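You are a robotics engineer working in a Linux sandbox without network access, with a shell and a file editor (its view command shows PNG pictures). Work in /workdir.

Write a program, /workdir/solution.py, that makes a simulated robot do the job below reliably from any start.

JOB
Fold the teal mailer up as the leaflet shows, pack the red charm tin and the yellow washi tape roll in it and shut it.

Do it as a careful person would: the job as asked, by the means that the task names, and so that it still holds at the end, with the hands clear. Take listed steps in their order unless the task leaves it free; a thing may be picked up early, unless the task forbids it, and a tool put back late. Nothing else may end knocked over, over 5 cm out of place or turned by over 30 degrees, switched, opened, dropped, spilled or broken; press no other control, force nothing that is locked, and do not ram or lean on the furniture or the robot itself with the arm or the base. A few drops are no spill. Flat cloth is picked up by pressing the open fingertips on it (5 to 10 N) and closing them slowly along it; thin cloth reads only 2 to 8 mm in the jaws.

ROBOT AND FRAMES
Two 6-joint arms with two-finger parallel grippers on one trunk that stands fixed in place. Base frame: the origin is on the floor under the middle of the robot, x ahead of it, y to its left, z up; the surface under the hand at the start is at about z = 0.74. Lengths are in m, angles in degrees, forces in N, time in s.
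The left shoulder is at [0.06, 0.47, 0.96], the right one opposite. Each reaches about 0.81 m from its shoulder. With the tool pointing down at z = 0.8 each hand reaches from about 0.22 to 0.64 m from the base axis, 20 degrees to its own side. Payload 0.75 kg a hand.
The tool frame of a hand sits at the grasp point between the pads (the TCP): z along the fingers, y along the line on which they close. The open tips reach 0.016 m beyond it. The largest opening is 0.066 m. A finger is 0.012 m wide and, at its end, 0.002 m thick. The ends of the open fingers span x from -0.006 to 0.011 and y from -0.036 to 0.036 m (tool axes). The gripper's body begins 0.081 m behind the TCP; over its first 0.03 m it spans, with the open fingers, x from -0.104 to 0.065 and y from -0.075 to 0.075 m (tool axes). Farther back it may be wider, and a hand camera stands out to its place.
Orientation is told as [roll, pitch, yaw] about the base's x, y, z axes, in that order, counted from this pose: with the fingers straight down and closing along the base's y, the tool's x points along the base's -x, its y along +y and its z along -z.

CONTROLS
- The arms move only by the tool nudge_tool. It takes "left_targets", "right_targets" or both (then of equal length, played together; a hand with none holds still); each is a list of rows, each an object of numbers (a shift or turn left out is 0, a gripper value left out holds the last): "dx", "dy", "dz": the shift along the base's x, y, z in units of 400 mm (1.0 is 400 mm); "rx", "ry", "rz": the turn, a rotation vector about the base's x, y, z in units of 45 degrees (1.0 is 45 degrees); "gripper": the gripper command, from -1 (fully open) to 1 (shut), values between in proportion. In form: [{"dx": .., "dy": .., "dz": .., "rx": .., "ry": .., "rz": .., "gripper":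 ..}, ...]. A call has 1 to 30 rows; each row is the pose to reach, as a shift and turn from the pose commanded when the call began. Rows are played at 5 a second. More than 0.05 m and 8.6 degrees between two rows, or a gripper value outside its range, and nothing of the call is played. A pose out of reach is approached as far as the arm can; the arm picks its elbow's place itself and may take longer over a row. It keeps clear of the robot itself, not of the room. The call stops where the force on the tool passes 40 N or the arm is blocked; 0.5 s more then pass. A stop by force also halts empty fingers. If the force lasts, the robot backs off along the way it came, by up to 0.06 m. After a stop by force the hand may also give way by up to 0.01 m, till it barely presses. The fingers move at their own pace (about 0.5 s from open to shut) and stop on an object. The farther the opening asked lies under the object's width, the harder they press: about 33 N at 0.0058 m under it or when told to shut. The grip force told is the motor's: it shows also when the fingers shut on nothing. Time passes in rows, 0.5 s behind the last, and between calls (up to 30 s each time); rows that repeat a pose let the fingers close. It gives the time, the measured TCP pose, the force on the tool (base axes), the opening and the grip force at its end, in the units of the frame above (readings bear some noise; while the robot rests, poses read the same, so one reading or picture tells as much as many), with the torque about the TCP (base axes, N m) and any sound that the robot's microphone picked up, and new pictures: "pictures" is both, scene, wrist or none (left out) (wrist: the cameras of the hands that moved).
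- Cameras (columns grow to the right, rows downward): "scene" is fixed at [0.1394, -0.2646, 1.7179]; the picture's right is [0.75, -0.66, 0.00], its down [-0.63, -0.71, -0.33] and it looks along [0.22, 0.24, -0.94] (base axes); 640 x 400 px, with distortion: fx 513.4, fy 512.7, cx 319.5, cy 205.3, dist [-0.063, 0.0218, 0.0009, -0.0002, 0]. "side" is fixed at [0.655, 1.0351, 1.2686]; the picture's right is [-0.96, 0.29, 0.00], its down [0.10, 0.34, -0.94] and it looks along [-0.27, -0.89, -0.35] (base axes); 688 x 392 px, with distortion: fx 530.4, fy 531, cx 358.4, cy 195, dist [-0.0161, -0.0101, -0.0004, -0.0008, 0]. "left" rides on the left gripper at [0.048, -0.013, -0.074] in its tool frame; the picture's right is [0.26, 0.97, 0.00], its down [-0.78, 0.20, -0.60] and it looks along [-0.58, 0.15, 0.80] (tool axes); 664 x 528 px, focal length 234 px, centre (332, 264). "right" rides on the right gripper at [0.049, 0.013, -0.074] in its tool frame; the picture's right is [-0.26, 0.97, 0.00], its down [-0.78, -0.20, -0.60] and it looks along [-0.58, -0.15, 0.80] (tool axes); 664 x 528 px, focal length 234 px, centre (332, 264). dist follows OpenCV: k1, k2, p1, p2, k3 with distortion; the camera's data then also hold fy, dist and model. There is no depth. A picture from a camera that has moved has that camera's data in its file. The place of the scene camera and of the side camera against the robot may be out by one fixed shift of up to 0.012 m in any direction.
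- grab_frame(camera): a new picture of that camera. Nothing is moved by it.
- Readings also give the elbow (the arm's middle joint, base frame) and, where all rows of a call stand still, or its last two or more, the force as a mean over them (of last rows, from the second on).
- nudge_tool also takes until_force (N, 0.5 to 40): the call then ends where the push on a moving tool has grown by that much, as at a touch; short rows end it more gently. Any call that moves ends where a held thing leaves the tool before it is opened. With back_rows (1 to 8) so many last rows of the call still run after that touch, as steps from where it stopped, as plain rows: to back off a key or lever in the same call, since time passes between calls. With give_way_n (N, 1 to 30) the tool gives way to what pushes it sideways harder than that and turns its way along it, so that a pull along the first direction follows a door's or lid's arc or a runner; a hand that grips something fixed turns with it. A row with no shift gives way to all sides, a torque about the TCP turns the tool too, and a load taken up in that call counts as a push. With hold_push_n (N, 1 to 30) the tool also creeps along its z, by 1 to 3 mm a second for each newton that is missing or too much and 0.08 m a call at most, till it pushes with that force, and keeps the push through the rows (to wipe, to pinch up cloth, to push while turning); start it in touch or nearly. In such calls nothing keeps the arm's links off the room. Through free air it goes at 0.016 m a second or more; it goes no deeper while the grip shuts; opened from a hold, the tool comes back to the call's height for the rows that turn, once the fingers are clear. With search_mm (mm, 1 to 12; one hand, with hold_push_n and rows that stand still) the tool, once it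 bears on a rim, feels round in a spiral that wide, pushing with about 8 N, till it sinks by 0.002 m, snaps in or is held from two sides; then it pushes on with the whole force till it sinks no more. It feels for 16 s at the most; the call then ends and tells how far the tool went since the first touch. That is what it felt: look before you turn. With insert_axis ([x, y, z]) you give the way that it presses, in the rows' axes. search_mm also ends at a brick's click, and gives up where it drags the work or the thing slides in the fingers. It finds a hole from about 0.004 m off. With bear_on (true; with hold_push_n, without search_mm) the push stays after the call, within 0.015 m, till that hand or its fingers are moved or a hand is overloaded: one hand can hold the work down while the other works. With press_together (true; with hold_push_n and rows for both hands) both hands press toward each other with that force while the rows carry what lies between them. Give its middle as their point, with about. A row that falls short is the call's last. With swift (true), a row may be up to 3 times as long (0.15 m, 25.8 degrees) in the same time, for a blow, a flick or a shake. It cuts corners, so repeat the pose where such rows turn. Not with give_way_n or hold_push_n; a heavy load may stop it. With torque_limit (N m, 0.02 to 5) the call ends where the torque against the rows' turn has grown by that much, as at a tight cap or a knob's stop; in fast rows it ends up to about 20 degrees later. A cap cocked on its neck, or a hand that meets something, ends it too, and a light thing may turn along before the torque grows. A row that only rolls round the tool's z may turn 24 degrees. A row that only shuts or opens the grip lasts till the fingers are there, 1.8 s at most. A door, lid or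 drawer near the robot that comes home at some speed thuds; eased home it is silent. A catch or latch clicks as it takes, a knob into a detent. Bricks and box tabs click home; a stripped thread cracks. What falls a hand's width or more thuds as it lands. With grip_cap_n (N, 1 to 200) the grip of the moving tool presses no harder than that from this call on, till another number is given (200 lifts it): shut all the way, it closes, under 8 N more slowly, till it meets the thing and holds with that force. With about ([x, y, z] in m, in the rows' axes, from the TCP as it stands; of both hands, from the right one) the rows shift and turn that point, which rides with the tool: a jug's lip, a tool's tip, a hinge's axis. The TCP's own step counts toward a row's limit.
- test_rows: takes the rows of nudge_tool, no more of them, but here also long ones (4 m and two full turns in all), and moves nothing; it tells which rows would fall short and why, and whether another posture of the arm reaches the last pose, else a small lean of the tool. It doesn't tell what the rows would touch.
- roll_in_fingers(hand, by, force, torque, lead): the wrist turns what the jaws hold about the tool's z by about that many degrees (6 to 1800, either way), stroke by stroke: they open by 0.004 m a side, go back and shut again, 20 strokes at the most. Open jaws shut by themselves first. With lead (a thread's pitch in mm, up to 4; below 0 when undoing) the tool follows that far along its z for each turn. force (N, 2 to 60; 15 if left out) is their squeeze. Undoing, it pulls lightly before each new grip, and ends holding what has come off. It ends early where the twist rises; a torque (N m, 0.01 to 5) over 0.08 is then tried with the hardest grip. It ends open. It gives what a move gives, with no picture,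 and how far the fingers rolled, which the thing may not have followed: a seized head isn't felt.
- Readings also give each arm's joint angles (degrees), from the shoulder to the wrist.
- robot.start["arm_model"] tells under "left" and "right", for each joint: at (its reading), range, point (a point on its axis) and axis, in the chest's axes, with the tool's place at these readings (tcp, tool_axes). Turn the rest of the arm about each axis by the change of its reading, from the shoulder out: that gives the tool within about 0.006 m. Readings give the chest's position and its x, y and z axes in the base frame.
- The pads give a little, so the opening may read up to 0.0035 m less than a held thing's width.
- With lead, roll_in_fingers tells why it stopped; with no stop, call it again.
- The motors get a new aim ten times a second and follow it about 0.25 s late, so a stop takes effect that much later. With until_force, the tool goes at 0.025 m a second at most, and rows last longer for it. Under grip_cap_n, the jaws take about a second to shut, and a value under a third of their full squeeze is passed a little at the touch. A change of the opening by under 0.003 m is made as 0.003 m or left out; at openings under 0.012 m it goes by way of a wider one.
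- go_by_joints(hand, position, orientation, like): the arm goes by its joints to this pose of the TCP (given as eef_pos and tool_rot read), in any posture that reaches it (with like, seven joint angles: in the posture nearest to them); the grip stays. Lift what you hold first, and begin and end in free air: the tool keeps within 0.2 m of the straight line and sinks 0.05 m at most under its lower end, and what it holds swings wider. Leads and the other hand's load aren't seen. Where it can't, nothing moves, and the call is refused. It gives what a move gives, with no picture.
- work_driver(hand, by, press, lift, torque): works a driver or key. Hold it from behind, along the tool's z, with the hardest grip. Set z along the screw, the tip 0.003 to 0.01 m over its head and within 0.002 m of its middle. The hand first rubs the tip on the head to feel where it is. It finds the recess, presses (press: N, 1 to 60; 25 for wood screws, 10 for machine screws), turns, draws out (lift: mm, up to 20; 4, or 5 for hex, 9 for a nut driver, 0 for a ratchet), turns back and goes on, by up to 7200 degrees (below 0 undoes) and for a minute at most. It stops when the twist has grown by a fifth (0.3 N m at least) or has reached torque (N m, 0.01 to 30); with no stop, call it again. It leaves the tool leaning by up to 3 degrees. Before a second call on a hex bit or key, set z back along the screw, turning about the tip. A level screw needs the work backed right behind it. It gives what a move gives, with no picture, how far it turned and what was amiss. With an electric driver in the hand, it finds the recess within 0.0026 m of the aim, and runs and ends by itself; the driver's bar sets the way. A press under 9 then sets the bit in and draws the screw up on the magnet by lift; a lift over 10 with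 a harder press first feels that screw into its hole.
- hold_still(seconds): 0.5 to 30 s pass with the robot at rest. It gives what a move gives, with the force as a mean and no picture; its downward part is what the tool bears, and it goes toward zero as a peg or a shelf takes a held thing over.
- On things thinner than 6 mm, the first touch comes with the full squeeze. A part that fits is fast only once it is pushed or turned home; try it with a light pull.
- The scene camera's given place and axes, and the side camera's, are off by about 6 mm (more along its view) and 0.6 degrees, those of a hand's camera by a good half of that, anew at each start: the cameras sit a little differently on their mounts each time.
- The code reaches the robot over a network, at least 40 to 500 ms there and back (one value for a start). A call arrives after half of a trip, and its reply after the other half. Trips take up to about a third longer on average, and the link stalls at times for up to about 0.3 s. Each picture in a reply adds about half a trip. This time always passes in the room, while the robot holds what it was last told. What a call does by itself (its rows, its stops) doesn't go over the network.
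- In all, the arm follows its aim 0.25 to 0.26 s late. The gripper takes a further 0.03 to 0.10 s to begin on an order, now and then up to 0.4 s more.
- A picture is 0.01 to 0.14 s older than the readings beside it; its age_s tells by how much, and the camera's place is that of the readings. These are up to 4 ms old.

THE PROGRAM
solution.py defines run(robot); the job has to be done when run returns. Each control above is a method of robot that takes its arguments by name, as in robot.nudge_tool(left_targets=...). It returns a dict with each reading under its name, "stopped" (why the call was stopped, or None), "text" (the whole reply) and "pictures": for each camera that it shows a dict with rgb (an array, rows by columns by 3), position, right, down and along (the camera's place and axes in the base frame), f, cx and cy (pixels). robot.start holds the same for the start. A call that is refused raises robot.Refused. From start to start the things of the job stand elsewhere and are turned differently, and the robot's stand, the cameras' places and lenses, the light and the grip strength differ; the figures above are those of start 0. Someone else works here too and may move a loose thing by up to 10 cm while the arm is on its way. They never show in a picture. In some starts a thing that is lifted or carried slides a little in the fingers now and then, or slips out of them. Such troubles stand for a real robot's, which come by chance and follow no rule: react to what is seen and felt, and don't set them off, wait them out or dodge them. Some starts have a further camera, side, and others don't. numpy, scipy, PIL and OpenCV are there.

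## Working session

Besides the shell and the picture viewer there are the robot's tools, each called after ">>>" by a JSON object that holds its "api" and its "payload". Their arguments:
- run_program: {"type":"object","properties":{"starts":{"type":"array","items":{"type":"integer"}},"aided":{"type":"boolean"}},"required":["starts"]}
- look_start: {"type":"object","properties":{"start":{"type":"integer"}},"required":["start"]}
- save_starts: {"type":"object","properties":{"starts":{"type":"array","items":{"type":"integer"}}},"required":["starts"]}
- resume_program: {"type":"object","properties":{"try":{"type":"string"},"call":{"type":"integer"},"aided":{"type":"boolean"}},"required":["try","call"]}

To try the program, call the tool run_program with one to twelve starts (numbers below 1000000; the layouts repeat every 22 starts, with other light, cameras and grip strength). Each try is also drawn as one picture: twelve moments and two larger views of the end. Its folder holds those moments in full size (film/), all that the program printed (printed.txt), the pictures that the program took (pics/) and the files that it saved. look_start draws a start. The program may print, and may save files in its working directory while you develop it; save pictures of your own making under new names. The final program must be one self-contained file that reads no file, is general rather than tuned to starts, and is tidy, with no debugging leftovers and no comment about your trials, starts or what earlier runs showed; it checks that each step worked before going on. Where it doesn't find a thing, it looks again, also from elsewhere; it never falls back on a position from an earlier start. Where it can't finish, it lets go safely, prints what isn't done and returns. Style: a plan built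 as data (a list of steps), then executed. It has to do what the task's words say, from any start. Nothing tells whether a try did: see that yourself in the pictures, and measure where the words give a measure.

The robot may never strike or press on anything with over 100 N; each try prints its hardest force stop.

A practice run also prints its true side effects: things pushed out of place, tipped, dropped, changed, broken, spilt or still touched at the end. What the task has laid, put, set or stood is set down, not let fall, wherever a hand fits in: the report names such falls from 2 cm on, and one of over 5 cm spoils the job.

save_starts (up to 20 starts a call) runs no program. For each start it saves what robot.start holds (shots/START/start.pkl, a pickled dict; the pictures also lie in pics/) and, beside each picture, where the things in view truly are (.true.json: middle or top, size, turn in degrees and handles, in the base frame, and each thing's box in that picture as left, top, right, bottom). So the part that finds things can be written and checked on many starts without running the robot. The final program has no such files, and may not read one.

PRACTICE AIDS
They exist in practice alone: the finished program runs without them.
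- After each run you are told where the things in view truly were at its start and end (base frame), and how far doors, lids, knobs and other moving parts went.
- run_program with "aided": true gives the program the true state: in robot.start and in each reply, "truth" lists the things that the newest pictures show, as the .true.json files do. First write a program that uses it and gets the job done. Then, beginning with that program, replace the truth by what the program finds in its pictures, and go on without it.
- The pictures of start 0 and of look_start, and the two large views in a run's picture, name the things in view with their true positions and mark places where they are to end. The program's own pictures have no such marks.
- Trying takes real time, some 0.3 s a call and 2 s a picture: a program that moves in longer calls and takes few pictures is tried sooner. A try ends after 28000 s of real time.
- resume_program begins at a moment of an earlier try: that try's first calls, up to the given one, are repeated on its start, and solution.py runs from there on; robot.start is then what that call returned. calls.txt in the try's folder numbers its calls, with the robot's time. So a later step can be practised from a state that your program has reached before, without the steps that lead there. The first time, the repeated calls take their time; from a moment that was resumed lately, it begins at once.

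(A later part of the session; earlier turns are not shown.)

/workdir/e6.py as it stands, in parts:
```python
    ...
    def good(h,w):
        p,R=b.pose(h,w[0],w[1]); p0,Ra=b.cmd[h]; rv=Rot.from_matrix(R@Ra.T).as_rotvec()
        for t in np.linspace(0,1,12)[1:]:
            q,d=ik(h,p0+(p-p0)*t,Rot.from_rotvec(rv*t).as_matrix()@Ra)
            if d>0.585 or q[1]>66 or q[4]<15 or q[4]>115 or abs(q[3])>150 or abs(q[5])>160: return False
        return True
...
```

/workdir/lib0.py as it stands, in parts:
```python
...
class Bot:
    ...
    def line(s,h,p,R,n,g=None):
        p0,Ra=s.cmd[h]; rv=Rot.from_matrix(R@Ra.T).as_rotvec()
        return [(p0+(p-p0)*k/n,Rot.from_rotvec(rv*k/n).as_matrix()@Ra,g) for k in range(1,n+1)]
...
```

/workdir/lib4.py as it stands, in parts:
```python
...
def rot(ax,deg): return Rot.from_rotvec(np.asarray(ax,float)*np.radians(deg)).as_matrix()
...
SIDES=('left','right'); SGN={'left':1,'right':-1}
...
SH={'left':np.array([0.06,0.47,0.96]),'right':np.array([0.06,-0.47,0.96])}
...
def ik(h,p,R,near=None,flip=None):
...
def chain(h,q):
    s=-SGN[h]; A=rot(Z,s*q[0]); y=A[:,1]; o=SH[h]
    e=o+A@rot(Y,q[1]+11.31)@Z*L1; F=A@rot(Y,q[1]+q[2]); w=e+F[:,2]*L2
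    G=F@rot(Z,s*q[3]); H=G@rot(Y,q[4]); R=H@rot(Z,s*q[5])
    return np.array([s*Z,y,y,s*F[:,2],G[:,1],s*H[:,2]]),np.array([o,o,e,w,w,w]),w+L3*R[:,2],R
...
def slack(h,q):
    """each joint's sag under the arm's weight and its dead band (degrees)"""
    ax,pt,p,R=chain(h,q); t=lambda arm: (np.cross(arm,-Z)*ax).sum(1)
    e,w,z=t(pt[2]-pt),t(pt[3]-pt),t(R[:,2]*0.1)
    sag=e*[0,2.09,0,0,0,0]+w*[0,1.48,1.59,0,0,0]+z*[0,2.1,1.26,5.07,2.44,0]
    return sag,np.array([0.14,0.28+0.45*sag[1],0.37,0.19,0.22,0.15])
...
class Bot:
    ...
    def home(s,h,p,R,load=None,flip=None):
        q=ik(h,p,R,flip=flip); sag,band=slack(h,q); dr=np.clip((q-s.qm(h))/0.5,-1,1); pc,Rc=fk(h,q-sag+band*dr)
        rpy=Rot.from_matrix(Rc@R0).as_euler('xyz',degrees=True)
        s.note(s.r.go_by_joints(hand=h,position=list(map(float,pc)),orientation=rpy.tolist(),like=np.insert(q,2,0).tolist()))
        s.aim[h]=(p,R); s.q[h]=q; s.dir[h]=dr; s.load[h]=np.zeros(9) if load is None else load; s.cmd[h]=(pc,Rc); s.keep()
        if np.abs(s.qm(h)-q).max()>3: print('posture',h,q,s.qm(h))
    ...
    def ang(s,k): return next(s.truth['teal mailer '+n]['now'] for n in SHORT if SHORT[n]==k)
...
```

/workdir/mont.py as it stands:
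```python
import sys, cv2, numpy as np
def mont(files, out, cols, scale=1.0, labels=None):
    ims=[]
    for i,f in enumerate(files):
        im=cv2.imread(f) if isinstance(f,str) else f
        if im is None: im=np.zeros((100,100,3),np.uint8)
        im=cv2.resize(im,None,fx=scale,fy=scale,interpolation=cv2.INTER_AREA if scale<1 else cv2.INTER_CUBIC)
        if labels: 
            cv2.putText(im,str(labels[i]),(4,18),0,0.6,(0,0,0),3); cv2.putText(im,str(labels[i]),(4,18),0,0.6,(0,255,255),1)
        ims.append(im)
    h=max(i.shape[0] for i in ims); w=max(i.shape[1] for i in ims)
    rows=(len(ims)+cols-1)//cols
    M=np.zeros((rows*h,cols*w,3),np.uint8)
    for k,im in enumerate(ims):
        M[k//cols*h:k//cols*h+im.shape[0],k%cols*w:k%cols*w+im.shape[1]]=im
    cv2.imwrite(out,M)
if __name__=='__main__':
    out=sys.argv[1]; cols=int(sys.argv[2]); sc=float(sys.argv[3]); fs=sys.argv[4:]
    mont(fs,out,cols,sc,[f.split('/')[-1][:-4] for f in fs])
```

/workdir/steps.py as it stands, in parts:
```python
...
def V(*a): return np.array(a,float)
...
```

View /workdir/v/m.png

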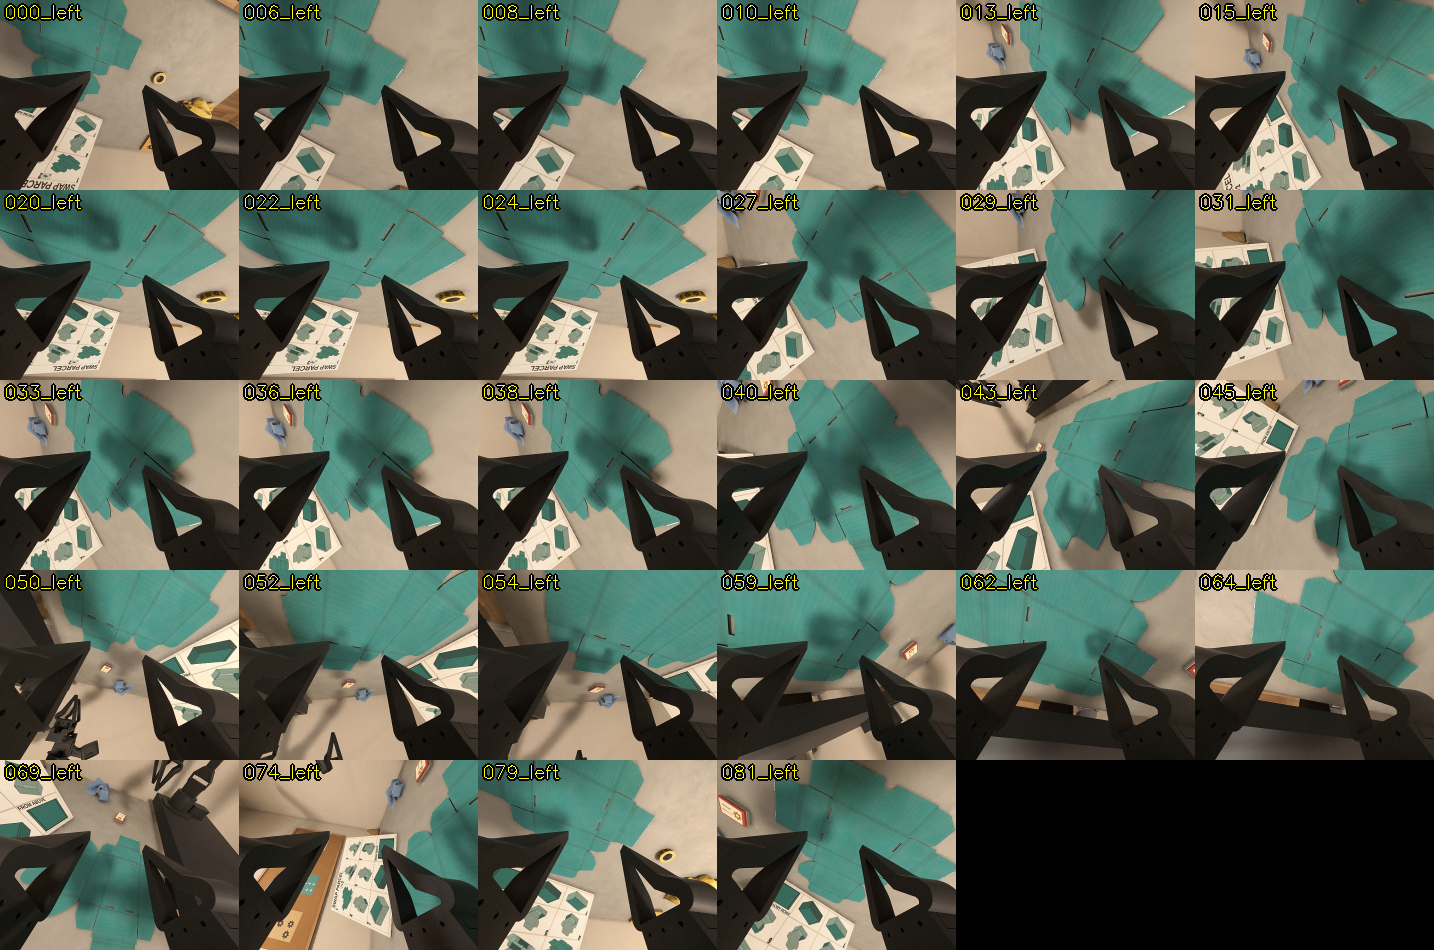

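```bash
cd /workdir; cat > vis0.py <<'E'
from lib4 import *
from scipy.spatial import ConvexHull
from scipy.ndimage import gaussian_filter1d
def sym(pts): return pts+[(u,-v) for u,v in pts[::-1]]
# name: parent, point on the crease, axis, outline, indices of the outline's sides that are creases
PAN={'base':(None,None,None,[(-56.5,-88.2),(56.5,-88.2),(56.5,88.2),(-56.5,88.2)],(0,1,2,3)),
 'F':('base',(-56.5,0),Y,[(-56.5,85),(-115,85),(-115,-85),(-56.5,-85)],(0,2,3)),
 'B':('base',(56.5,0),-Y,[(56.5,85),(115.5,85),(115.5,-85),(56.5,-85)],(0,1,2,3)),
 'Lid':('B',(115.5,0),-Y,sym([(115.5,77),(225.3,77)]),(0,1,2,3)),
 'T':('Lid',(225.3,0),-Y,sym([(225.3,73),(261,72),(273,66),(278,54)]),(7,))}
for s,k in ((1,'L'),(-1,'R')):
    m=lambda P,a=1:[(a*u,s*v) for u,v in P]
    ear=[(59.5,85),(59.5,134),(63,137),(96.5,137),(109.5,113.5),(112,85)]
    PAN['e'+k+'F']=('F',(0,s*85),s*X,m(ear,-1),(5,)); PAN['e'+k+'B']=('B',(0,s*85),s*X,m(ear),(5,))
    PAN['o'+k]=('base',(0,s*88.2),s*X,m([(-56.5,88.2),(56.5,88.2),(56.5,147.3),(-56.5,147.3)]),(0,2))
    PAN['t'+k]=('o'+k,(0,s*147.3),s*X,m([(-55,147.3),(55,147.3),(55,154.1),(-55,154.1)]),(0,2))
    PAN['i'+k]=('t'+k,(0,s*154.1),s*X,m([(-53,154.1),(53,154.1),(51,211.5),(-51,211.5)]),(0,))
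    PAN['w'+k]=('Lid',(0,s*77),s*X,m([(117,77),(117,86),(123,101),(139,117),(167,129),(199,128),(216,80),(216,77)]),(7,))
NAMES=list(PAN); HINGES=NAMES[1:]
def frames(ang):
    T={}
    for n,(par,c,ax,_,_) in PAN.items():
        if par is None: T[n]=(np.eye(3),np.zeros(3)); continue
        c=np.array([*c,1.5]); A=rot(ax,ang.get(n,0)); R,t=T[par]; T[n]=(R@A,R@(c-A@c)+t)
    return T
def outline(step=3):
    P,N,K,C=[],[],[],[]
    for k,n in enumerate(NAMES):
        poly=np.array(PAN[n][3],float); mid=poly.mean(0)
        for i in range(len(poly)):
            a,b=poly[i],poly[(i+1)%len(poly)]; L=np.linalg.norm(b-a); e=(b-a)/L; o=np.array([e[1],-e[0]]); o*=np.sign(o@(a-mid)); m=max(int(L/step),1)
            for t in (np.arange(m)+0.5)/m:
                P.append([*(a+(b-a)*t),1.5]); N.append([*o,0]); K.append(k); C.append(i in PAN[n][4])
    return map(np.array,(P,N,K,C))
EP,EN,EK,ECREASE=outline()
SLAB=[ConvexHull([(u,v,z) for u,v in PAN[n][3] for z in (0.2,2.8)]).equations for n in NAMES]
SLAB=[np.unique(E.round(5),axis=0) for E in SLAB]
def below(n): return [n]+[d for c in NAMES if PAN[c][0]==n for d in below(c)]
MOVES={n:np.isin(EK,[NAMES.index(d) for d in below(n)]) for n in HINGES}
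def hits(T,eye,P,skip=None):
    """for each ray eye->P: the fraction of the way at which it first enters a panel"""
    first=np.full(len(P),np.inf)
    for k,n in enumerate(NAMES):
        R,t=T[n]; E=SLAB[k]; a=E[:,:3]@(R.T@(eye-t))+E[:,3]; d=(P-eye)@R@E[:,:3].T
        with np.errstate(divide='ignore',invalid='ignore'): s=-a/d
        lo=np.where(d<0,s,0).max(1); hi=np.where(d>=0,s,np.inf).min(1); hit=lo<hi
        if skip is not None: hit&=skip!=k
        first=np.where(hit,np.minimum(first,lo),first)
    return first
class View:
    def __init__(s,pic):
        s.pic=pic; s.eye=np.array(pic['position'])*1000; s.A=np.array([pic['right'],pic['down'],pic['along']]).T
        s.A=Rot.from_matrix(s.A).as_matrix()
        rgb=cv2.GaussianBlur(pic['rgb'].astype(np.float32),(0,0),0.7); r,g=rgb[...,0],rgb[...,1]
        s.teal=(g-r)/(g+r+16); s.tone=np.log(g+8); s.free=np.ones(g.shape,np.float32)
    def project(s,P,eye=None,A=None):
        c=s.pic; d=(P-(s.eye if eye is None else eye))@(s.A if A is None else A); z=np.maximum(d[...,2],1e-3); x,y=d[...,0]/z,d[...,1]/z
        if 'dist' in c:
            k1,k2,p1,p2,k3=c['dist']; r2=np.minimum(x*x+y*y,1.5); k=1+r2*(k1+r2*(k2+r2*k3))
            x,y=x*k+2*p1*x*y+p2*(r2+2*x*x),y*k+p1*(r2+2*y*y)+2*p2*x*y
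        return np.stack([c['f']*x+c['cx'],c.get('fy',c['f'])*y+c['cy']],-1)
    def cover(s,S,grow):
        S=S[(S-s.eye)@s.A[:,2]>6]
        if len(S)>2:
            hull=cv2.convexHull(np.clip(s.project(S),-4000,4000).astype(np.int32)); cv2.fillConvexPoly(s.free,hull,0); cv2.polylines(s.free,[hull],True,0,2*grow)
def edges(view,eye,A,o,M,ang):
    """the outline points that the camera sees (box frame), with their pixels and outward normals"""
    T=frames(ang); R=np.array([T[n][0] for n in NAMES])[EK]; t=np.array([T[n][1] for n in NAMES])[EK]
    e=M.T@(eye-o); Ab=M.T@A; P=np.einsum('nij,nj->ni',R,EP)+t; out=np.einsum('nij,nj->ni',R,EN); ray=(e-P)/np.linalg.norm(e-P,axis=1)[:,None]
    facing=(R[:,:,2]*ray).sum(1); P=P+R[:,:,2]*1.5*np.sign(facing)[:,None]
    px=view.project(P,e,Ab); h,w=view.teal.shape
    k=np.flatnonzero((np.abs(facing)>0.1)&((P-e)@Ab[:,2]>15)&(px[:,0]>2)&(px[:,0]<w-3)&(px[:,1]>2)&(px[:,1]<h-3))
    k=k[hits(T,e,P[k]-out[k]*1.0,EK[k])>0.995]
    behind=np.isfinite(hits(T,e,P[k]+out[k]*(3.5/np.maximum(np.abs(facing[k]),0.3))[:,None]))
    cut=~ECREASE[k]&((out[k]*ray[k]).sum(1)*3*view.pic['f']/np.linalg.norm(e-P[k],axis=1)>1)
    keep=~(ECREASE[k]&behind); k,plain=k[keep],(behind&~cut)[keep]
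    along=view.project(P[k]+np.cross(R[k,:,2],out[k]),e,Ab)-px[k]; n=along[:,::-1]*[1,-1]/np.linalg.norm(along,axis=1)[:,None]
    n*=np.sign(((view.project(P[k]+out[k],e,Ab)-px[k])*n).sum(1))[:,None]
    return T,k,P[k],px[k],n,plain
def respond(view,px,n,plain,reach,blur):
    d=np.arange(-reach-3*blur,reach+3*blur+0.1,0.5); g=(px[:,None]+n[:,None]*d[:,None]).astype(np.float32)
    take=lambda im,**k: cv2.remap(im,g[...,0],g[...,1],cv2.INTER_LINEAR,**k)
    slope=lambda im: gaussian_filter1d(take(im,borderMode=cv2.BORDER_REPLICATE),2*blur,axis=1,order=1,mode='nearest')*2*np.hypot(blur,1)*2.5
    r=-slope(np.minimum(view.teal,0.45))/0.3
    r=np.where(plain[:,None],np.maximum(r*0.7,np.minimum(np.abs(slope(view.tone))/0.5,0.7)),r)
    return d,np.clip(r,0,1.2)*(take(view.free)>0.99),take(view.free)[:,len(d)//2]>0.99
def fit(view,o,M,ang,sig_ang,pivot,sig_p,sig_r,windows=(16,11,8,5,3.5,2.5,2,1.5,1.5),eye=None,A=None):
    """moves the camera (mm, degrees about the pivot) and turns the listed hinges till the outline lies on the picture's edges"""
    names=list(sig_ang); sig=np.r_[np.ones(3)*sig_p,np.ones(3)*sig_r,[sig_ang[n] for n in names]]; x=np.zeros(len(sig))
    eye0=view.eye if eye is None else eye; A0=view.A if A is None else A
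    for win in windows:
        D=Rot.from_rotvec(x[3:6],degrees=True).as_matrix(); eye=pivot+x[:3]+D@(eye0-pivot); A=D@A0; a={**ang,**{n:ang.get(n,0)+x[6+i] for i,n in enumerate(names)}}
        T,k,P,px,n,plain=edges(view,eye,A,o,M,a)
        if len(k)<10: return None
        d,r,free=respond(view,px,n,plain,2.5*win,max(win/4,0.6)); s=r*np.exp(-0.5*(d/(1.5*win))**2); j=s.argmax(1); i=np.arange(len(k))
        off=d[j]; w=np.clip(r[i,j]-0.15,0,0.6)/0.6*free
        Pw=P@M.T+o; dP=[np.tile(-e,(len(k),1)) for e in np.eye(3)]+[-np.cross(e,Pw-pivot-x[:3])*np.pi/180 for e in np.eye(3)]
        for m in names:
            R,t=T[m]; dP.append(np.cross(R@PAN[m][2],P-(R@[*PAN[m][1],1.5]+t))@M.T*MOVES[m][k,None]*np.pi/180)
        J=(((view.project(Pw+0.1*np.array(dP),eye,A)-px)*n).sum(2)/0.1).T; dx=np.zeros(len(x))
        for _ in range(4):
            ww=w/(1+((off-J@dx)/(0.6*win))**2)/(8*max(0.4*win,1)**2); H=J.T@(J*ww[:,None])
            dx=np.linalg.solve(H+np.diag(sig**-2),J.T@(ww*off)-x/sig**2)
        x=x+dx
    D=Rot.from_rotvec(x[3:6],degrees=True).as_matrix(); res=off-J@dx; good=(w>0.3)&(np.abs(res)<1.5)
    return dict(x=x,eye=pivot+x[:3]+D@(eye0-pivot),A=D@A0,ang={**ang,**{n:ang.get(n,0)+x[6+i] for i,n in enumerate(names)}},H=H,sd=np.sqrt(np.diag(np.linalg.inv(H+np.diag(sig**-2)))),n=free.sum(),good=good.sum(),rms=np.sqrt(np.mean(res[good]**2)) if good.any() else 9,px=px[free],ok=good[free],k=k[free],res=res[free])
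def draw(view,f):
    im=view.pic['rgb'][:,:,::-1].copy(); im[view.free<0.5]=im[view.free<0.5]//2+np.uint8([60,0,60])
    for p,ok in zip(f['px'],f['ok']): cv2.circle(im,tuple(np.round(p).astype(int)),1,(0,255,255) if ok else (0,0,255),-1)
    return im
def finger(w,s):
    a=w/2; V=np.array([[x,s*y,16] for x in (-3,7) for y in (a,a+2)]+[[x,s*y,-60] for x in (-34,20) for y in (a,a+33)]+[[x,s*y,-80] for x in (-25,20) for y in (a,a+33)],float)
    return np.vstack([V[i]+(V[j]-V[i])*np.linspace(0,1,12)[:,None] for i in range(len(V)) for j in range(i)])
E
cat > an4.py <<'E'
from vis0 import *
from mont import mont
import sys
D=pickle.load(open(f'runs/052_start{sys.argv[1]}/cal.pkl','rb')); ims=[]; out=[]
m=D[1]['truth']['teal mailer']; print(m); o=np.array([*m['centre'][:2],0.74])*1000; M=rot(Z,m['yaw']+90)
for i,s in enumerate(D[1:]):
    v=View(s['pic']); p=s['pos']*1000
    for k in (1,-1): v.cover(finger(s['w']*1000,k)@s['R'].T+p,5)
    t=time.time(); f=fit(v,o,M,{},{},p,8,4,(24,20,16,11,8,5,3.5,2.5,2,1.5,1.5))
    if f is None: print(i,'none'); continue
    out.append((s,f)); ims.append(draw(v,f))
    if s['h']=='left' and len(sys.argv)>2: print(i,s['q'][[0,1,3,4,5,6]].round(),f['x'][:3],f['x'][3:],'tool',s['R'].T@f['x'][:3],s['R'].T@f['x'][3:],f['good'],f['n'],'%.2f'%f['rms'])
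pickle.dump([({k:v for k,v in s.items() if k not in('truth',)},f) for s,f in out],open(f'v/cal{sys.argv[1]}.pkl','wb'))
mont([ims[i] for i in (0,3,5,10,12,16,17,19,22)],'v/m.png',3,0.7); print(time.time()-t)
E
python3 an4.py 19 1
```

```text
{'name': 'teal mailer', 'centre': [0.351, 0.036, 0.741], 'size': [0.176, 0.113, 0.003], 'yaw': -95.0, 'tilt': 0, 'foot_top_z': [0.74, 0.743]}
0 [ 38.  21. 113.  15.  40.  27.] [1.  4.2 1.3] [0.3 2.1 2.8] tool [-1.   3.8 -2.2] [-0.3  1.5 -3.1] 192 238 0.64
1 [ 38.  21. 113.  15.  40.  27.] [1.  4.3 1. ] [0.3 2.1 2.8] tool [-1.   4.  -1.9] [-0.3  1.5 -3.2] 189 239 0.61
2 [ 38.  21. 113.  15.  40.  27.] [1.1 4.4 1.1] [0.3 2.1 2.8] tool [-1.1  4.1 -2. ] [-0.3  1.5 -3.2] 194 239 0.66
3 [ 31.  24. 123.  78.  36. -36.] [3.3 1.1 2.1] [-1.7  2.3  1.6] tool [-3.3 -0.6 -2.3] [ 1.8  0.6 -2.7] 373 431 0.51
4 [ 38.  22. 116.  74.  35. -23.] [2.  3.6 2.4] [-1.7  2.5  1.3] tool [-2.   0.9 -4.2] [ 1.7  0.9 -2.7] 376 437 0.49
5 [ 61.  31.  97. -28.  44.  80.] [ 2.5  9.2 -0. ] [-0.   0.6  3. ] tool [-2.3  9.2  1. ] [-1.1  0.6 -2.8] 235 321 0.49
6 [ 61.  31.  97. -28.  44.  80.] [ 2.6  9.3 -0. ] [-0.   0.6  3.1] tool [-2.4  9.3  1. ] [-1.1  0.6 -2.8] 231 317 0.48
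7 [ 61.  31.  98. -28.  44.  80.] [ 2.8  9.2 -0.1] [0.  0.6 3.1] tool [-2.5  9.2  1.1] [-1.2  0.6 -2.8] 236 322 0.48
8 [ 46.  24. 111.  49.  23.  23.] [-0.2  4.6  0.2] [-1.2  2.4  1.6] tool [-1.2  3.5 -2.7] [ 0.5  1.3 -2.8] 251 351 0.50
9 [ 28.  32. 115.  97.  38. -46.] [2.5 2.4 3.3] [-2.5  1.7  1.3] tool [-3.  -1.5 -3.5] [ 2.1  0.3 -2.5] 238 283 0.40
10 [ 46.  30. 114. 126.  16. -47.] [0.9 1.4 4.5] [-2.8  1.6  1.5] tool [-1.3 -2.8 -3.7] [ 1.8  0.8 -3. ] 198 240 0.47
11 [ 41.  20. 131.  96.  27. -41.] [3.9 0.7 3. ] [-2.   2.1  1.9] tool [-3.9 -1.8 -2.4] [ 1.8  0.5 -2.9] 356 458 0.38
12 [ 40.  20. 130.  94.  27. -40.] [3.6 0.9 2.9] [-1.9  2.2  1.8] tool [-3.7 -1.5 -2.6] [ 1.7  0.6 -2.9] 358 457 0.40
13 [ 41.  20. 131.  95.  27. -41.] [3.5 0.8 3. ] [-1.9  2.1  1.8] tool [-3.5 -1.7 -2.6] [ 1.7  0.6 -2.9] 357 455 0.39
14 [ 44.  29. 111.  73.  31.  11.] [1.  2.  3.5] [-1.3  2.6  1.6] tool [-0.4 -1.1 -4. ] [ 0.8  1.5 -2.9] 291 375 0.53
15 [22. 54. 68. 61. 86. -9.] [2.2 4.5 4.6] [-0.5  2.2  0.7] tool [ 1.6 -1.4 -6.4] [ 1.5  0.8 -1.7] 468 516 0.46
16 [ 42.  32. 118. 146.  37. -38.] [4.3 0.4 5.7] [-2.7  1.1  1.8] tool [-0.1 -7.1 -1.2] [ 2.   0.6 -2.7] 316 396 0.49
17 [ 48.  33.  66.  13.  68. -46.] [-0.8  4.2  1.5] [-0.   1.5  2.3] tool [ 3.5 -0.8 -2.7] [ 0.7 -0.  -2.6] 331 358 0.44
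18 [ 60.  26.  97.  -6.  34. -29.] [ 3.4  5.1 -0.8] [-0.4  1.6  3. ] tool [ 5.3  3.1 -0. ] [ 0.6  0.4 -3.4] 245 286 0.42
19 [ 67.  36.  87.  -7.  36. -16.] [ 5.1  2.2 -0.2] [0.2 1.6 3.3] tool [2.1 5.1 0.6] [ 0.5  1.  -3.5] 227 259 0.52
20 [  53.   34.   92.   19.   34. -131.] [ 3.  -1.   1.5] [0.  2.8 2.1] tool [ 2.8  2.  -0.7] [ 0.5 -1.6 -3. ] 195 227 0.46
21 [  60.   41.   72.  -12.   62. -114.] [ 3.9 -0.4  0.4] [0.5 2.  2.7] tool [3.9 0.4 0.4] [ 1.  -2.  -2.5] 226 272 0.52
22 [  54.   25.   97.  -12.   52. -119.] [3.8 4.5 0.5] [-0.3  1.6  2.6] tool [ 3.8 -4.5  0.3] [ 0.3 -1.6 -2.6] 284 357 0.53
23 [ 31.  26. 102.  90.  53.  57.] [-0.1  4.7  6.2] [-2.2  2.   0.3] tool [ 4.   0.  -6.6] [-0.5  2.2 -2. ] 287 336 0.41
24 [ 40.  35. 122. 151.  74. -89.] [ 5.  -0.5 -0.1] [-3.   0.7  1.3] tool [-4.4  1.   2.3] [ 2.3 -1.8 -1.7] 131 150 0.44
25 [50. 28. 80.  0. 72. 50.] [-1.1  8.9  0.9] [-0.3  0.9  2.2] tool [ 1.1  8.9 -0.9] [ 0.3  0.9 -2.2] 340 386 0.58
26 [58. 35. 80. 10. 53. 52.] [1.3 6.9 2.3] [0.3 1.9 2.1] tool [-1.3  6.1 -4. ] [-0.3  1.3 -2.5] 386 429 0.50
0.32620906829833984
```

View /workdir/v/m.png

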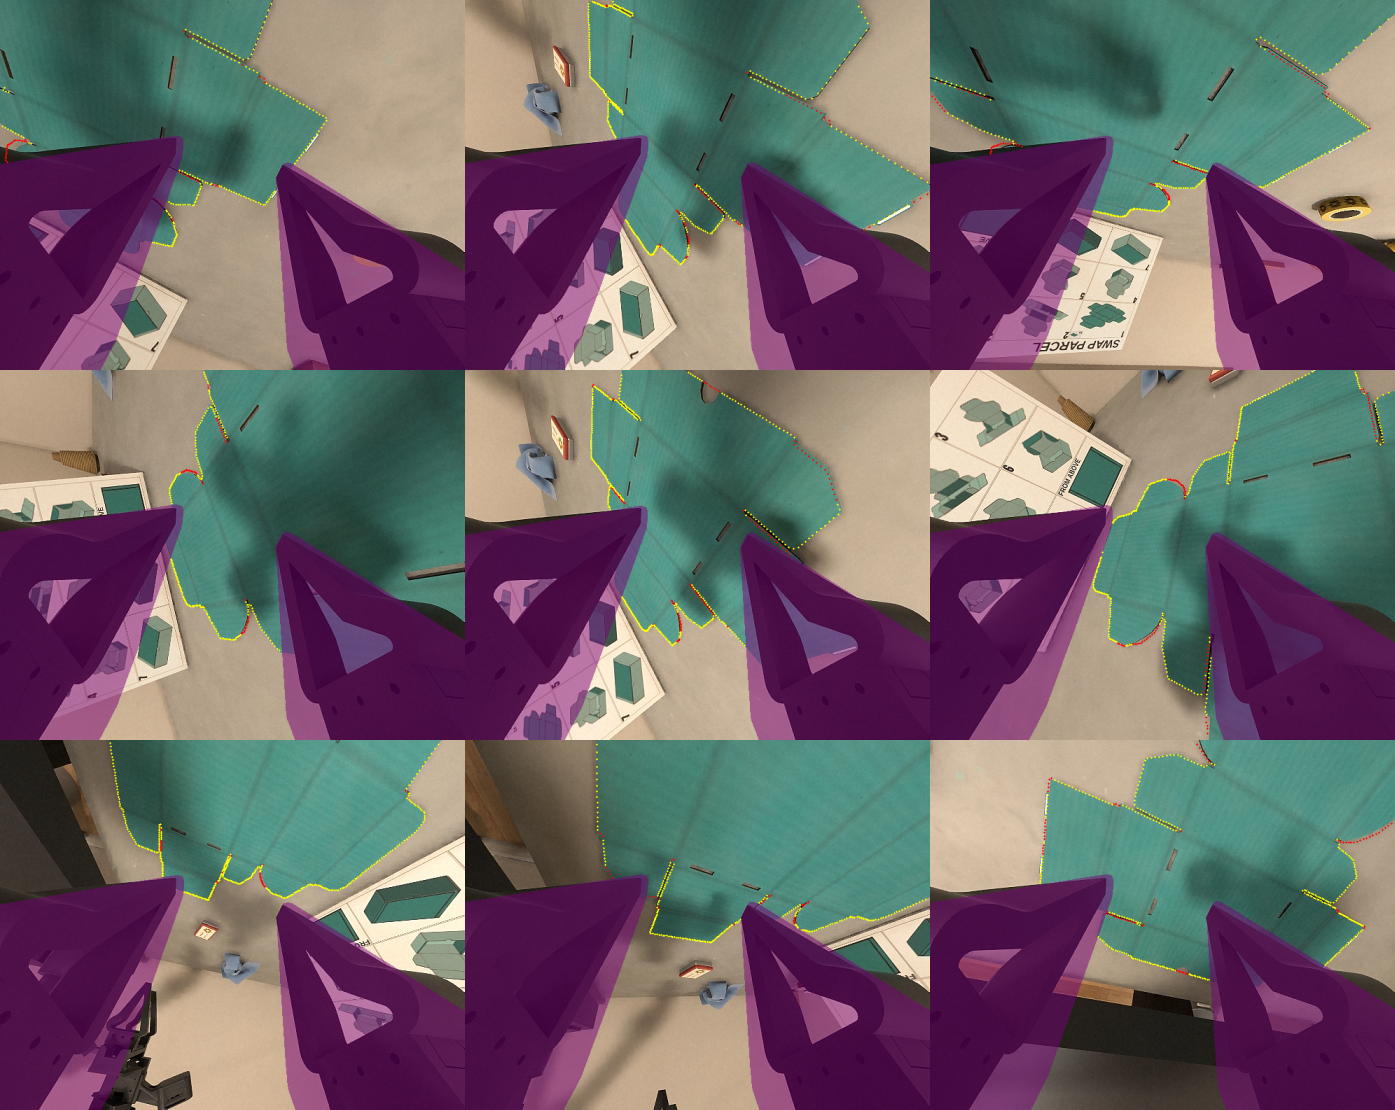

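```bash
cd /workdir; python3 an4.py 41 >/dev/null & python3 an4.py 63 > /dev/null; wait; cat > an5.py <<'E'
from vis0 import *
np.set_printoptions(precision=2)
def design(s,h):
    q=ik(h,s['pos'],s['R'],s['q'][[0,1,3,4,5,6]]); ax,pt,p,R=chain(h,q); p=p*1000; pt=pt*1000; k=np.pi/180
    Jq=np.array([np.r_[np.cross(a,p-c)*k,a] for a,c in zip(ax,pt)]).T
    sag=slack(h,q)[0]; I=np.eye(3); O=np.zeros((3,3))
    return dict(q=Jq,mt=np.r_[R,O],mr=np.r_[np.array([np.cross(a,-R@[48,-13*SGN[h],-74])*k for a in R.T]).T,R],bt=np.r_[I,O],
      br=np.array([np.r_[np.cross(a,p-SH[h]*1000)*k,a] for a in I[:2]]).T,sag=(Jq*sag)[:,1:5],gain=Jq*np.radians(q),
      ln=np.array([np.r_[d/np.linalg.norm(d),0,0,0] for d in (pt[2]-pt[1],pt[3]-pt[2])]).T,sc=np.c_[Jq*np.sin(np.radians(q)),Jq*np.cos(np.radians(q))])
SIG=dict(q=3,mt=5,mr=1,bt=5,br=1,sag=1,gain=1,ln=3,sc=1)
for st in (19,41,63):
  D=pickle.load(open(f'v/cal{st}.pkl','rb'))
  for h in SIDES:
    d=[(s,f) for s,f in D if s['h']==h and f['good']>0.6*f['n']]
    for keys in (('q','mt','mr','bt'),('q','mt','mr','bt','sag'),('q','mt','mr','bt','sag','br','ln'),('q','mt','mr','bt','sag','br','ln','sc')):
        Js=[np.hstack([design(s,h)[k] for k in keys]) for s,f in d]; sig=np.concatenate([np.full(design(d[0][0],h)[k].shape[1],SIG[k]) for k in keys])
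        Ws=[np.linalg.inv(np.linalg.inv(f['H'])+np.diag([.3,.3,.3,.1,.1,.1])**2) for s,f in d]
        x=np.linalg.solve(sum(J.T@w@J for J,w in zip(Js,Ws))+np.diag(sig**-2.),sum(J.T@w@f['x'] for J,w,(s,f) in zip(Js,Ws,d)))
        r=np.array([f['x']-J@x for J,(s,f) in zip(Js,d)]); print(st,h,len(d),len(keys),'rms',np.sqrt((r**2).mean(0)),end=' ')
        print('q',x[:6],'mt',x[6:9],'mr',x[9:12],'bt',x[12:15],'sag',x[15:19]) if len(keys)==5 else print()
E
python3 an5.py
```

```text
19 left 27 4 rms [1.32 1.86 1.03 0.29 0.31 0.27] 
19 left 27 5 rms [1.29 1.89 1.   0.25 0.3  0.26] q [-0.09 -0.24 -0.07  0.95  1.51  1.74] mt [ 0.94  2.39 -1.92] mr [ 0.06 -0.13 -0.28] bt [ 5.31  2.23 -2.61] sag [ 0.01 -0.17 -0.56 -0.74]
19 left 27 7 rms [1.25 2.12 0.97 0.26 0.29 0.27] 
19 left 27 8 rms [1.2  2.06 0.95 0.26 0.27 0.25] 
19 right 27 4 rms [1.05 2.06 1.3  0.26 0.31 0.17] 
19 right 27 5 rms [1.   2.11 1.23 0.25 0.31 0.17] q [-0.19 -0.9   0.57 -0.34 -1.02 -0.42] mt [ 1.33  0.33 -1.66] mr [ 0.01  0.02 -0.05] bt [-4.03  2.37 -2.38] sag [ 0.26 -0.06 -0.56 -0.1 ]
19 right 27 7 rms [0.83 2.19 1.17 0.24 0.29 0.18] 
19 right 27 8 rms [0.76 2.12 1.1  0.24 0.26 0.2 ] 
41 left 27 4 rms [1.6  2.15 1.2  0.36 0.34 0.29] 
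41 left 27 5 rms [1.55 2.19 1.16 0.31 0.33 0.28] q [-0.06 -0.14 -0.04  0.94  1.56  1.5 ] mt [ 0.4   4.04 -1.66] mr [ 0.07 -0.11 -0.31] bt [ 5.23  2.88 -2.49] sag [-0.04 -0.41 -0.76 -0.73]
41 left 27 7 rms [1.5  2.39 1.16 0.31 0.31 0.29] 
41 left 27 8 rms [1.45 2.33 1.14 0.3  0.29 0.28] 
41 right 27 4 rms [1.07 1.76 1.26 0.24 0.27 0.15] 
41 right 27 5 rms [1.   1.76 1.2  0.25 0.28 0.14] q [-0.23 -0.76  0.4  -0.36 -1.02 -0.6 ] mt [ 1.41  1.51 -0.1 ] mr [ 0.21  0.25 -0.1 ] bt [-6.06  1.95 -2.43] sag [ 0.17  0.31 -0.52  0.05]
41 right 27 7 rms [0.79 1.86 1.11 0.23 0.26 0.15] 
41 right 27 8 rms [0.75 1.79 1.07 0.23 0.24 0.16] 
63 left 27 4 rms [1.17 1.93 1.34 0.31 0.32 0.25] 
63 left 27 5 rms [1.16 1.96 1.3  0.26 0.32 0.24] q [-0.01 -0.34  0.05  0.99  1.49  1.52] mt [ 2.96 -2.86 -2.3 ] mr [-0.19 -0.16 -0.1 ] bt [ 5.58  2.82 -2.91] sag [ 0.05 -0.35 -0.58 -0.77]
63 left 27 7 rms [1.16 2.18 1.27 0.28 0.3  0.25] 
63 left 27 8 rms [1.12 2.11 1.25 0.28 0.27 0.23] 
63 right 27 4 rms [1.48 1.58 0.99 0.42 0.38 0.18] 
63 right 27 5 rms [1.37 1.62 0.97 0.42 0.4  0.18] q [-0.19 -0.59  0.28 -0.36 -1.06 -0.89] mt [-3.22 -1.48  2.09] mr [-0.06 -0.09 -0.08] bt [-5.14  1.69 -1.54] sag [ 0.15  0.63 -0.58 -0.25]
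63 right 27 7 rms [1.19 1.83 0.95 0.4  0.39 0.17] 
63 right 27 8 rms [1.16 1.76 0.92 0.39 0.38 0.22] 
```

```bash
cd /workdir; cat > an6.py <<'E'
from vis0 import *
# mosaic of the flat blank's top face from all fitted wrist pictures, both halves folded together
res=0.25; us=np.arange(-125,290,res); vs=np.arange(0,222,res); U,Vv=np.meshgrid(us,vs); acc=np.zeros(U.shape+(3,)); ws=np.zeros(U.shape)
o=np.array([351,36,740.]); M=rot(Z,-5)
for st in (19,41,63):
  for s,f in pickle.load(open(f'v/cal{st}.pkl','rb')):
    v=View(s['pic']); p=s['pos']*1000
    for k in (1,-1): v.cover(finger(s['w']*1000,k)@s['R'].T+p,25)
    P=np.stack([U,Vv*SGN[s['h']],np.full_like(U,3)],-1)[::2,::2]@M.T+o; px=v.project(P,f['eye'],f['A']).astype(np.float32); d=P-f['eye']; z=d@f['A'][:,2]
    w=((z>20)*(np.abs(d[...,2])/np.linalg.norm(d,axis=2))**3/np.maximum(z,60)**3).astype(np.float32)
    up=lambda a: cv2.resize(a,(U.shape[1],U.shape[0]),interpolation=cv2.INTER_LINEAR)
    px=up(px); w=up(w)*cv2.remap(v.free,px[...,0],px[...,1],cv2.INTER_LINEAR)
    acc+=cv2.remap(s['pic']['rgb'],px[...,0],px[...,1],cv2.INTER_LINEAR)*w[...,None]; ws+=w
im=np.clip(acc/np.maximum(ws,1e-20)[...,None]*1.2,0,255).astype(np.uint8)[:,:,::-1].copy(); np.save('v/mosaic.npy',im)
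for n in NAMES:
    P=np.array(PAN[n][3]); cv2.polylines(im,[np.round(np.c_[(P[:,0]+125)/res+0.5,P[:,1]/res+0.5]*4).astype(np.int32)],True,(0,0,255),1,cv2.LINE_AA,2)
for u in range(-120,290,20): cv2.putText(im,str(u),(int((u+125)/res)-10,880),0,0.45,(0,0,0)); cv2.line(im,(int((u+125)/res),850),(int((u+125)/res),865),(0,0,0))
for v in range(0,220,20): cv2.putText(im,str(v),(1620,int(v/res)+5),0,0.45,(0,0,0)); cv2.line(im,(1600,int(v/res)),(1615,int(v/res)),(0,0,0))
cv2.imwrite('v/m.png',im)
E
time python3 an6.py
```

```text
real	0m18.744s
user	0m19.820s
sys	0m1.581s
```

View /workdir/v/m.png

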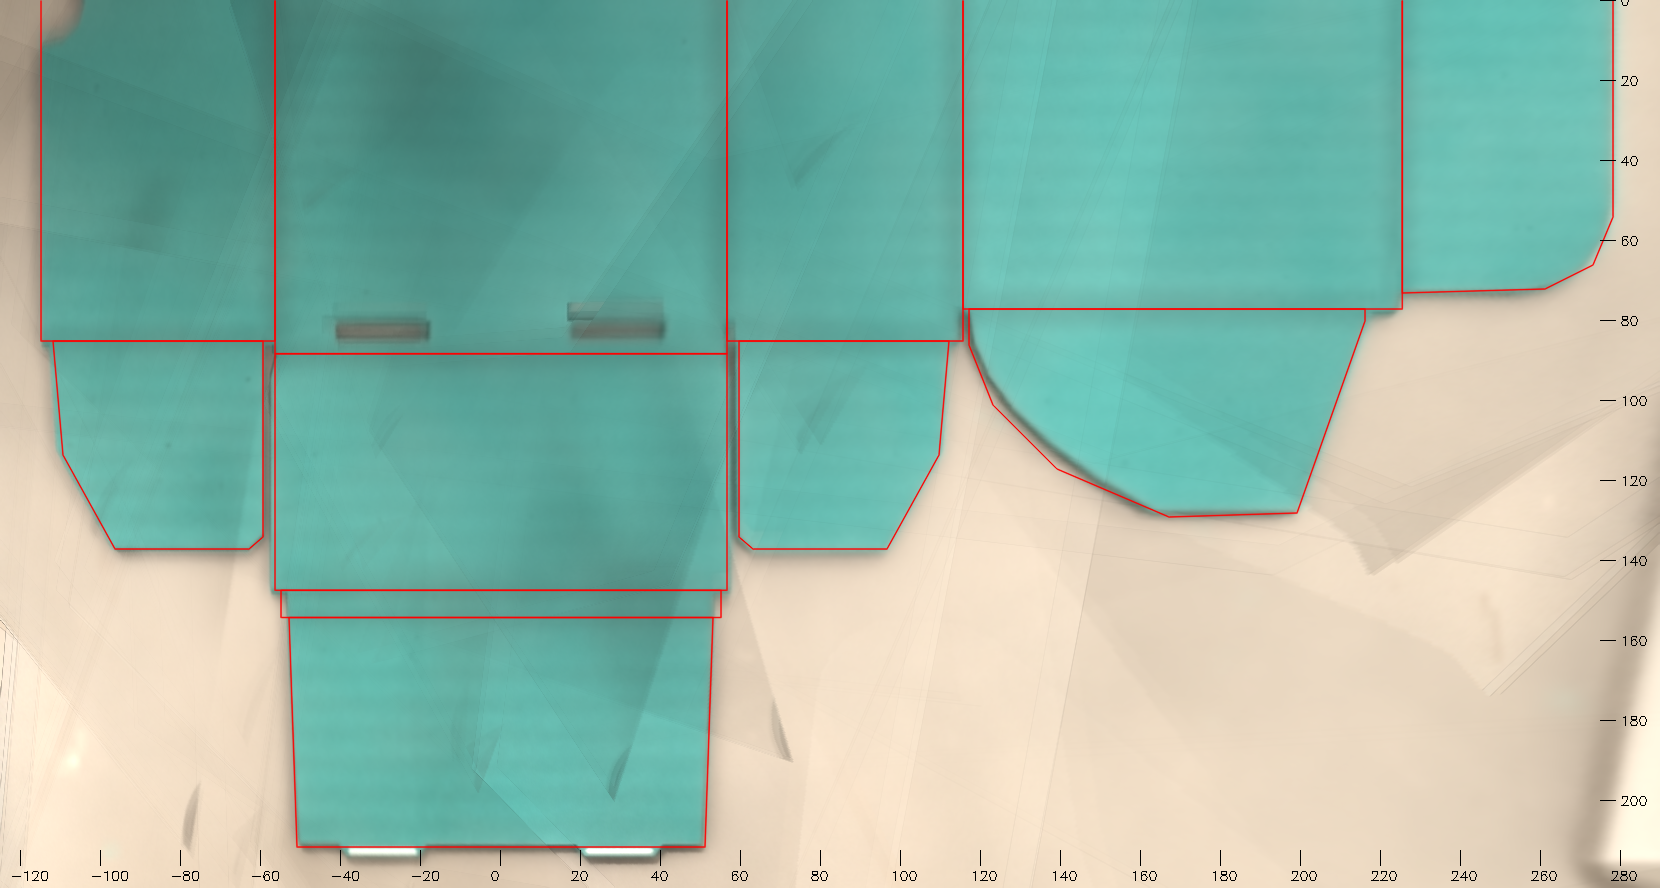

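```bash
cd /workdir; cat > an7.py <<'E'
from vis0 import *
from scipy.ndimage import map_coordinates
im=np.load('v/mosaic.npy').astype(float); t=(im[...,1]-im[...,2])/(im[...,1]+im[...,2]+16)
def edge(p,n):
    d=np.arange(-4,4,0.1); q=p+d[:,None]*n; e=np.array([-n[1],n[0]])
    pr=np.mean([map_coordinates(t,[(q[:,1]+k*e[1])/0.25,(q[:,0]+k*e[0]+125)/0.25],order=1) for k in (-1,0,1)],0); g=-gaussian_filter1d(pr,4,order=1); return d[g.argmax()]
for n in ('F','T','eLF','eLB','oL','tL','iL','wL'):
    P=np.array(PAN[n][3],float); mid=P.mean(0); s=n
    for i in range(len(P)):
        a,b=P[i],P[(i+1)%len(P)]
        if i in PAN[n][4]: continue
        e=(b-a)/np.linalg.norm(b-a); o=np.array([e[1],-e[0]]); o*=np.sign(o@(a-mid))
        v=[edge(a+(b-a)*k,o) for k in (0.1,0.3,0.5,0.7,0.9) if (a+(b-a)*k)[1]>3]
        if v: print(n,a,b,np.array(v))
for p,n in (((-30,80),(0,1)),((-30,84.5),(0,-1)),((-41,82),(1,0)),((-18,82),(-1,0)),((18,82),(1,0)),((41,82),(-1,0))): print(p,round(edge(np.array(p,float),np.array(n,float)),1))
E
python3 an7.py
```

```text
F [-115.   85.] [-115.  -85.] [-0.3 -0.2]
T [225.3  73. ] [261.  72.] [-0.1  0.2  0.4  0.7  0.5]
T [261.  72.] [273.  66.] [ 0.1  0.3  0.1 -0.3 -0.9]
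T [273.  66.] [278.  54.] [-1.3 -0.8 -0.3 -0.3 -0.8]
T [278.  54.] [278. -54.] [-0.2 -0.2]
eLF [-59.5  85. ] [-59.5 134. ] [0.3 0.2 0.3 0.3 0.3]
eLF [-59.5 134. ] [-63. 137.] [-0.1  0.1  0.1  0.2  0.2]
eLF [-63. 137.] [-96.5 137. ] [0.4 0.4 0.4 0.4 0.3]
eLF [-96.5 137. ] [-109.5  113.5] [0.3 0.3 0.4 0.6 0.7]
eLF [-109.5  113.5] [-112.   85.] [1.3 1.2 1.  0.9 0.9]
eLB [59.5 85. ] [ 59.5 134. ] [1.  0.9 0.9 0.5 0.4]
eLB [ 59.5 134. ] [ 63. 137.] [0.1 0.3 0.3 0.3 0.2]
eLB [ 63. 137.] [ 96.5 137. ] [0.4 0.5 0.4 0.5 0.4]
eLB [ 96.5 137. ] [109.5 113.5] [0.2 0.3 0.3 0.3 0.4]
eLB [109.5 113.5] [112.  85.] [0.7 0.6 0.4 0.4 0.4]
oL [56.5 88.2] [ 56.5 147.3] [0.4 0.4 0.2 0.6 0.7]
oL [-56.5 147.3] [-56.5  88.2] [0.9 1.  1.  1.  0.9]
tL [ 55.  147.3] [ 55.  154.1] [ 2.1 -1.9 -1.9 -1.9 -2. ]
tL [-55.  154.1] [-55.  147.3] [-1.8 -1.7 -1.7 -1.6  2.2]
iL [ 53.  154.1] [ 51.  211.5] [ 0.   0.  -0.2 -0.3 -0.5]
iL [ 51.  211.5] [-51.  211.5] [ 0.   0.5  0.   0.5 -0.2]
iL [-51.  211.5] [-53.  154.1] [-0.5 -0.3 -0.1  0.   0.2]
wL [117.  77.] [117.  86.] [ 0.1  0.1 -0.2 -0.5 -0.8]
wL [117.  86.] [123. 101.] [-1.1 -1.3 -1.3 -1.7 -2.7]
wL [123. 101.] [139. 117.] [-2.7 -2.3 -2.4 -2.6 -3. ]
wL [139. 117.] [167. 129.] [-2.7 -1.4 -0.6  0.2  0.1]
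wL [167. 129.] [199. 128.] [-0.7 -0.6 -0.5 -0.2 -0.1]
wL [199. 128.] [216.  80.] [0.2 0.3 0.4 0.5 0.5]
wL [216.  80.] [216.  77.] [0.8 0.8 1.  0.9 0.8]
(-30, 80) 1.0
(-30, 84.5) -0.7
(-41, 82) -0.2
(-18, 82) 0.4
(18, 82) 0.2
(41, 82) 1.0
```

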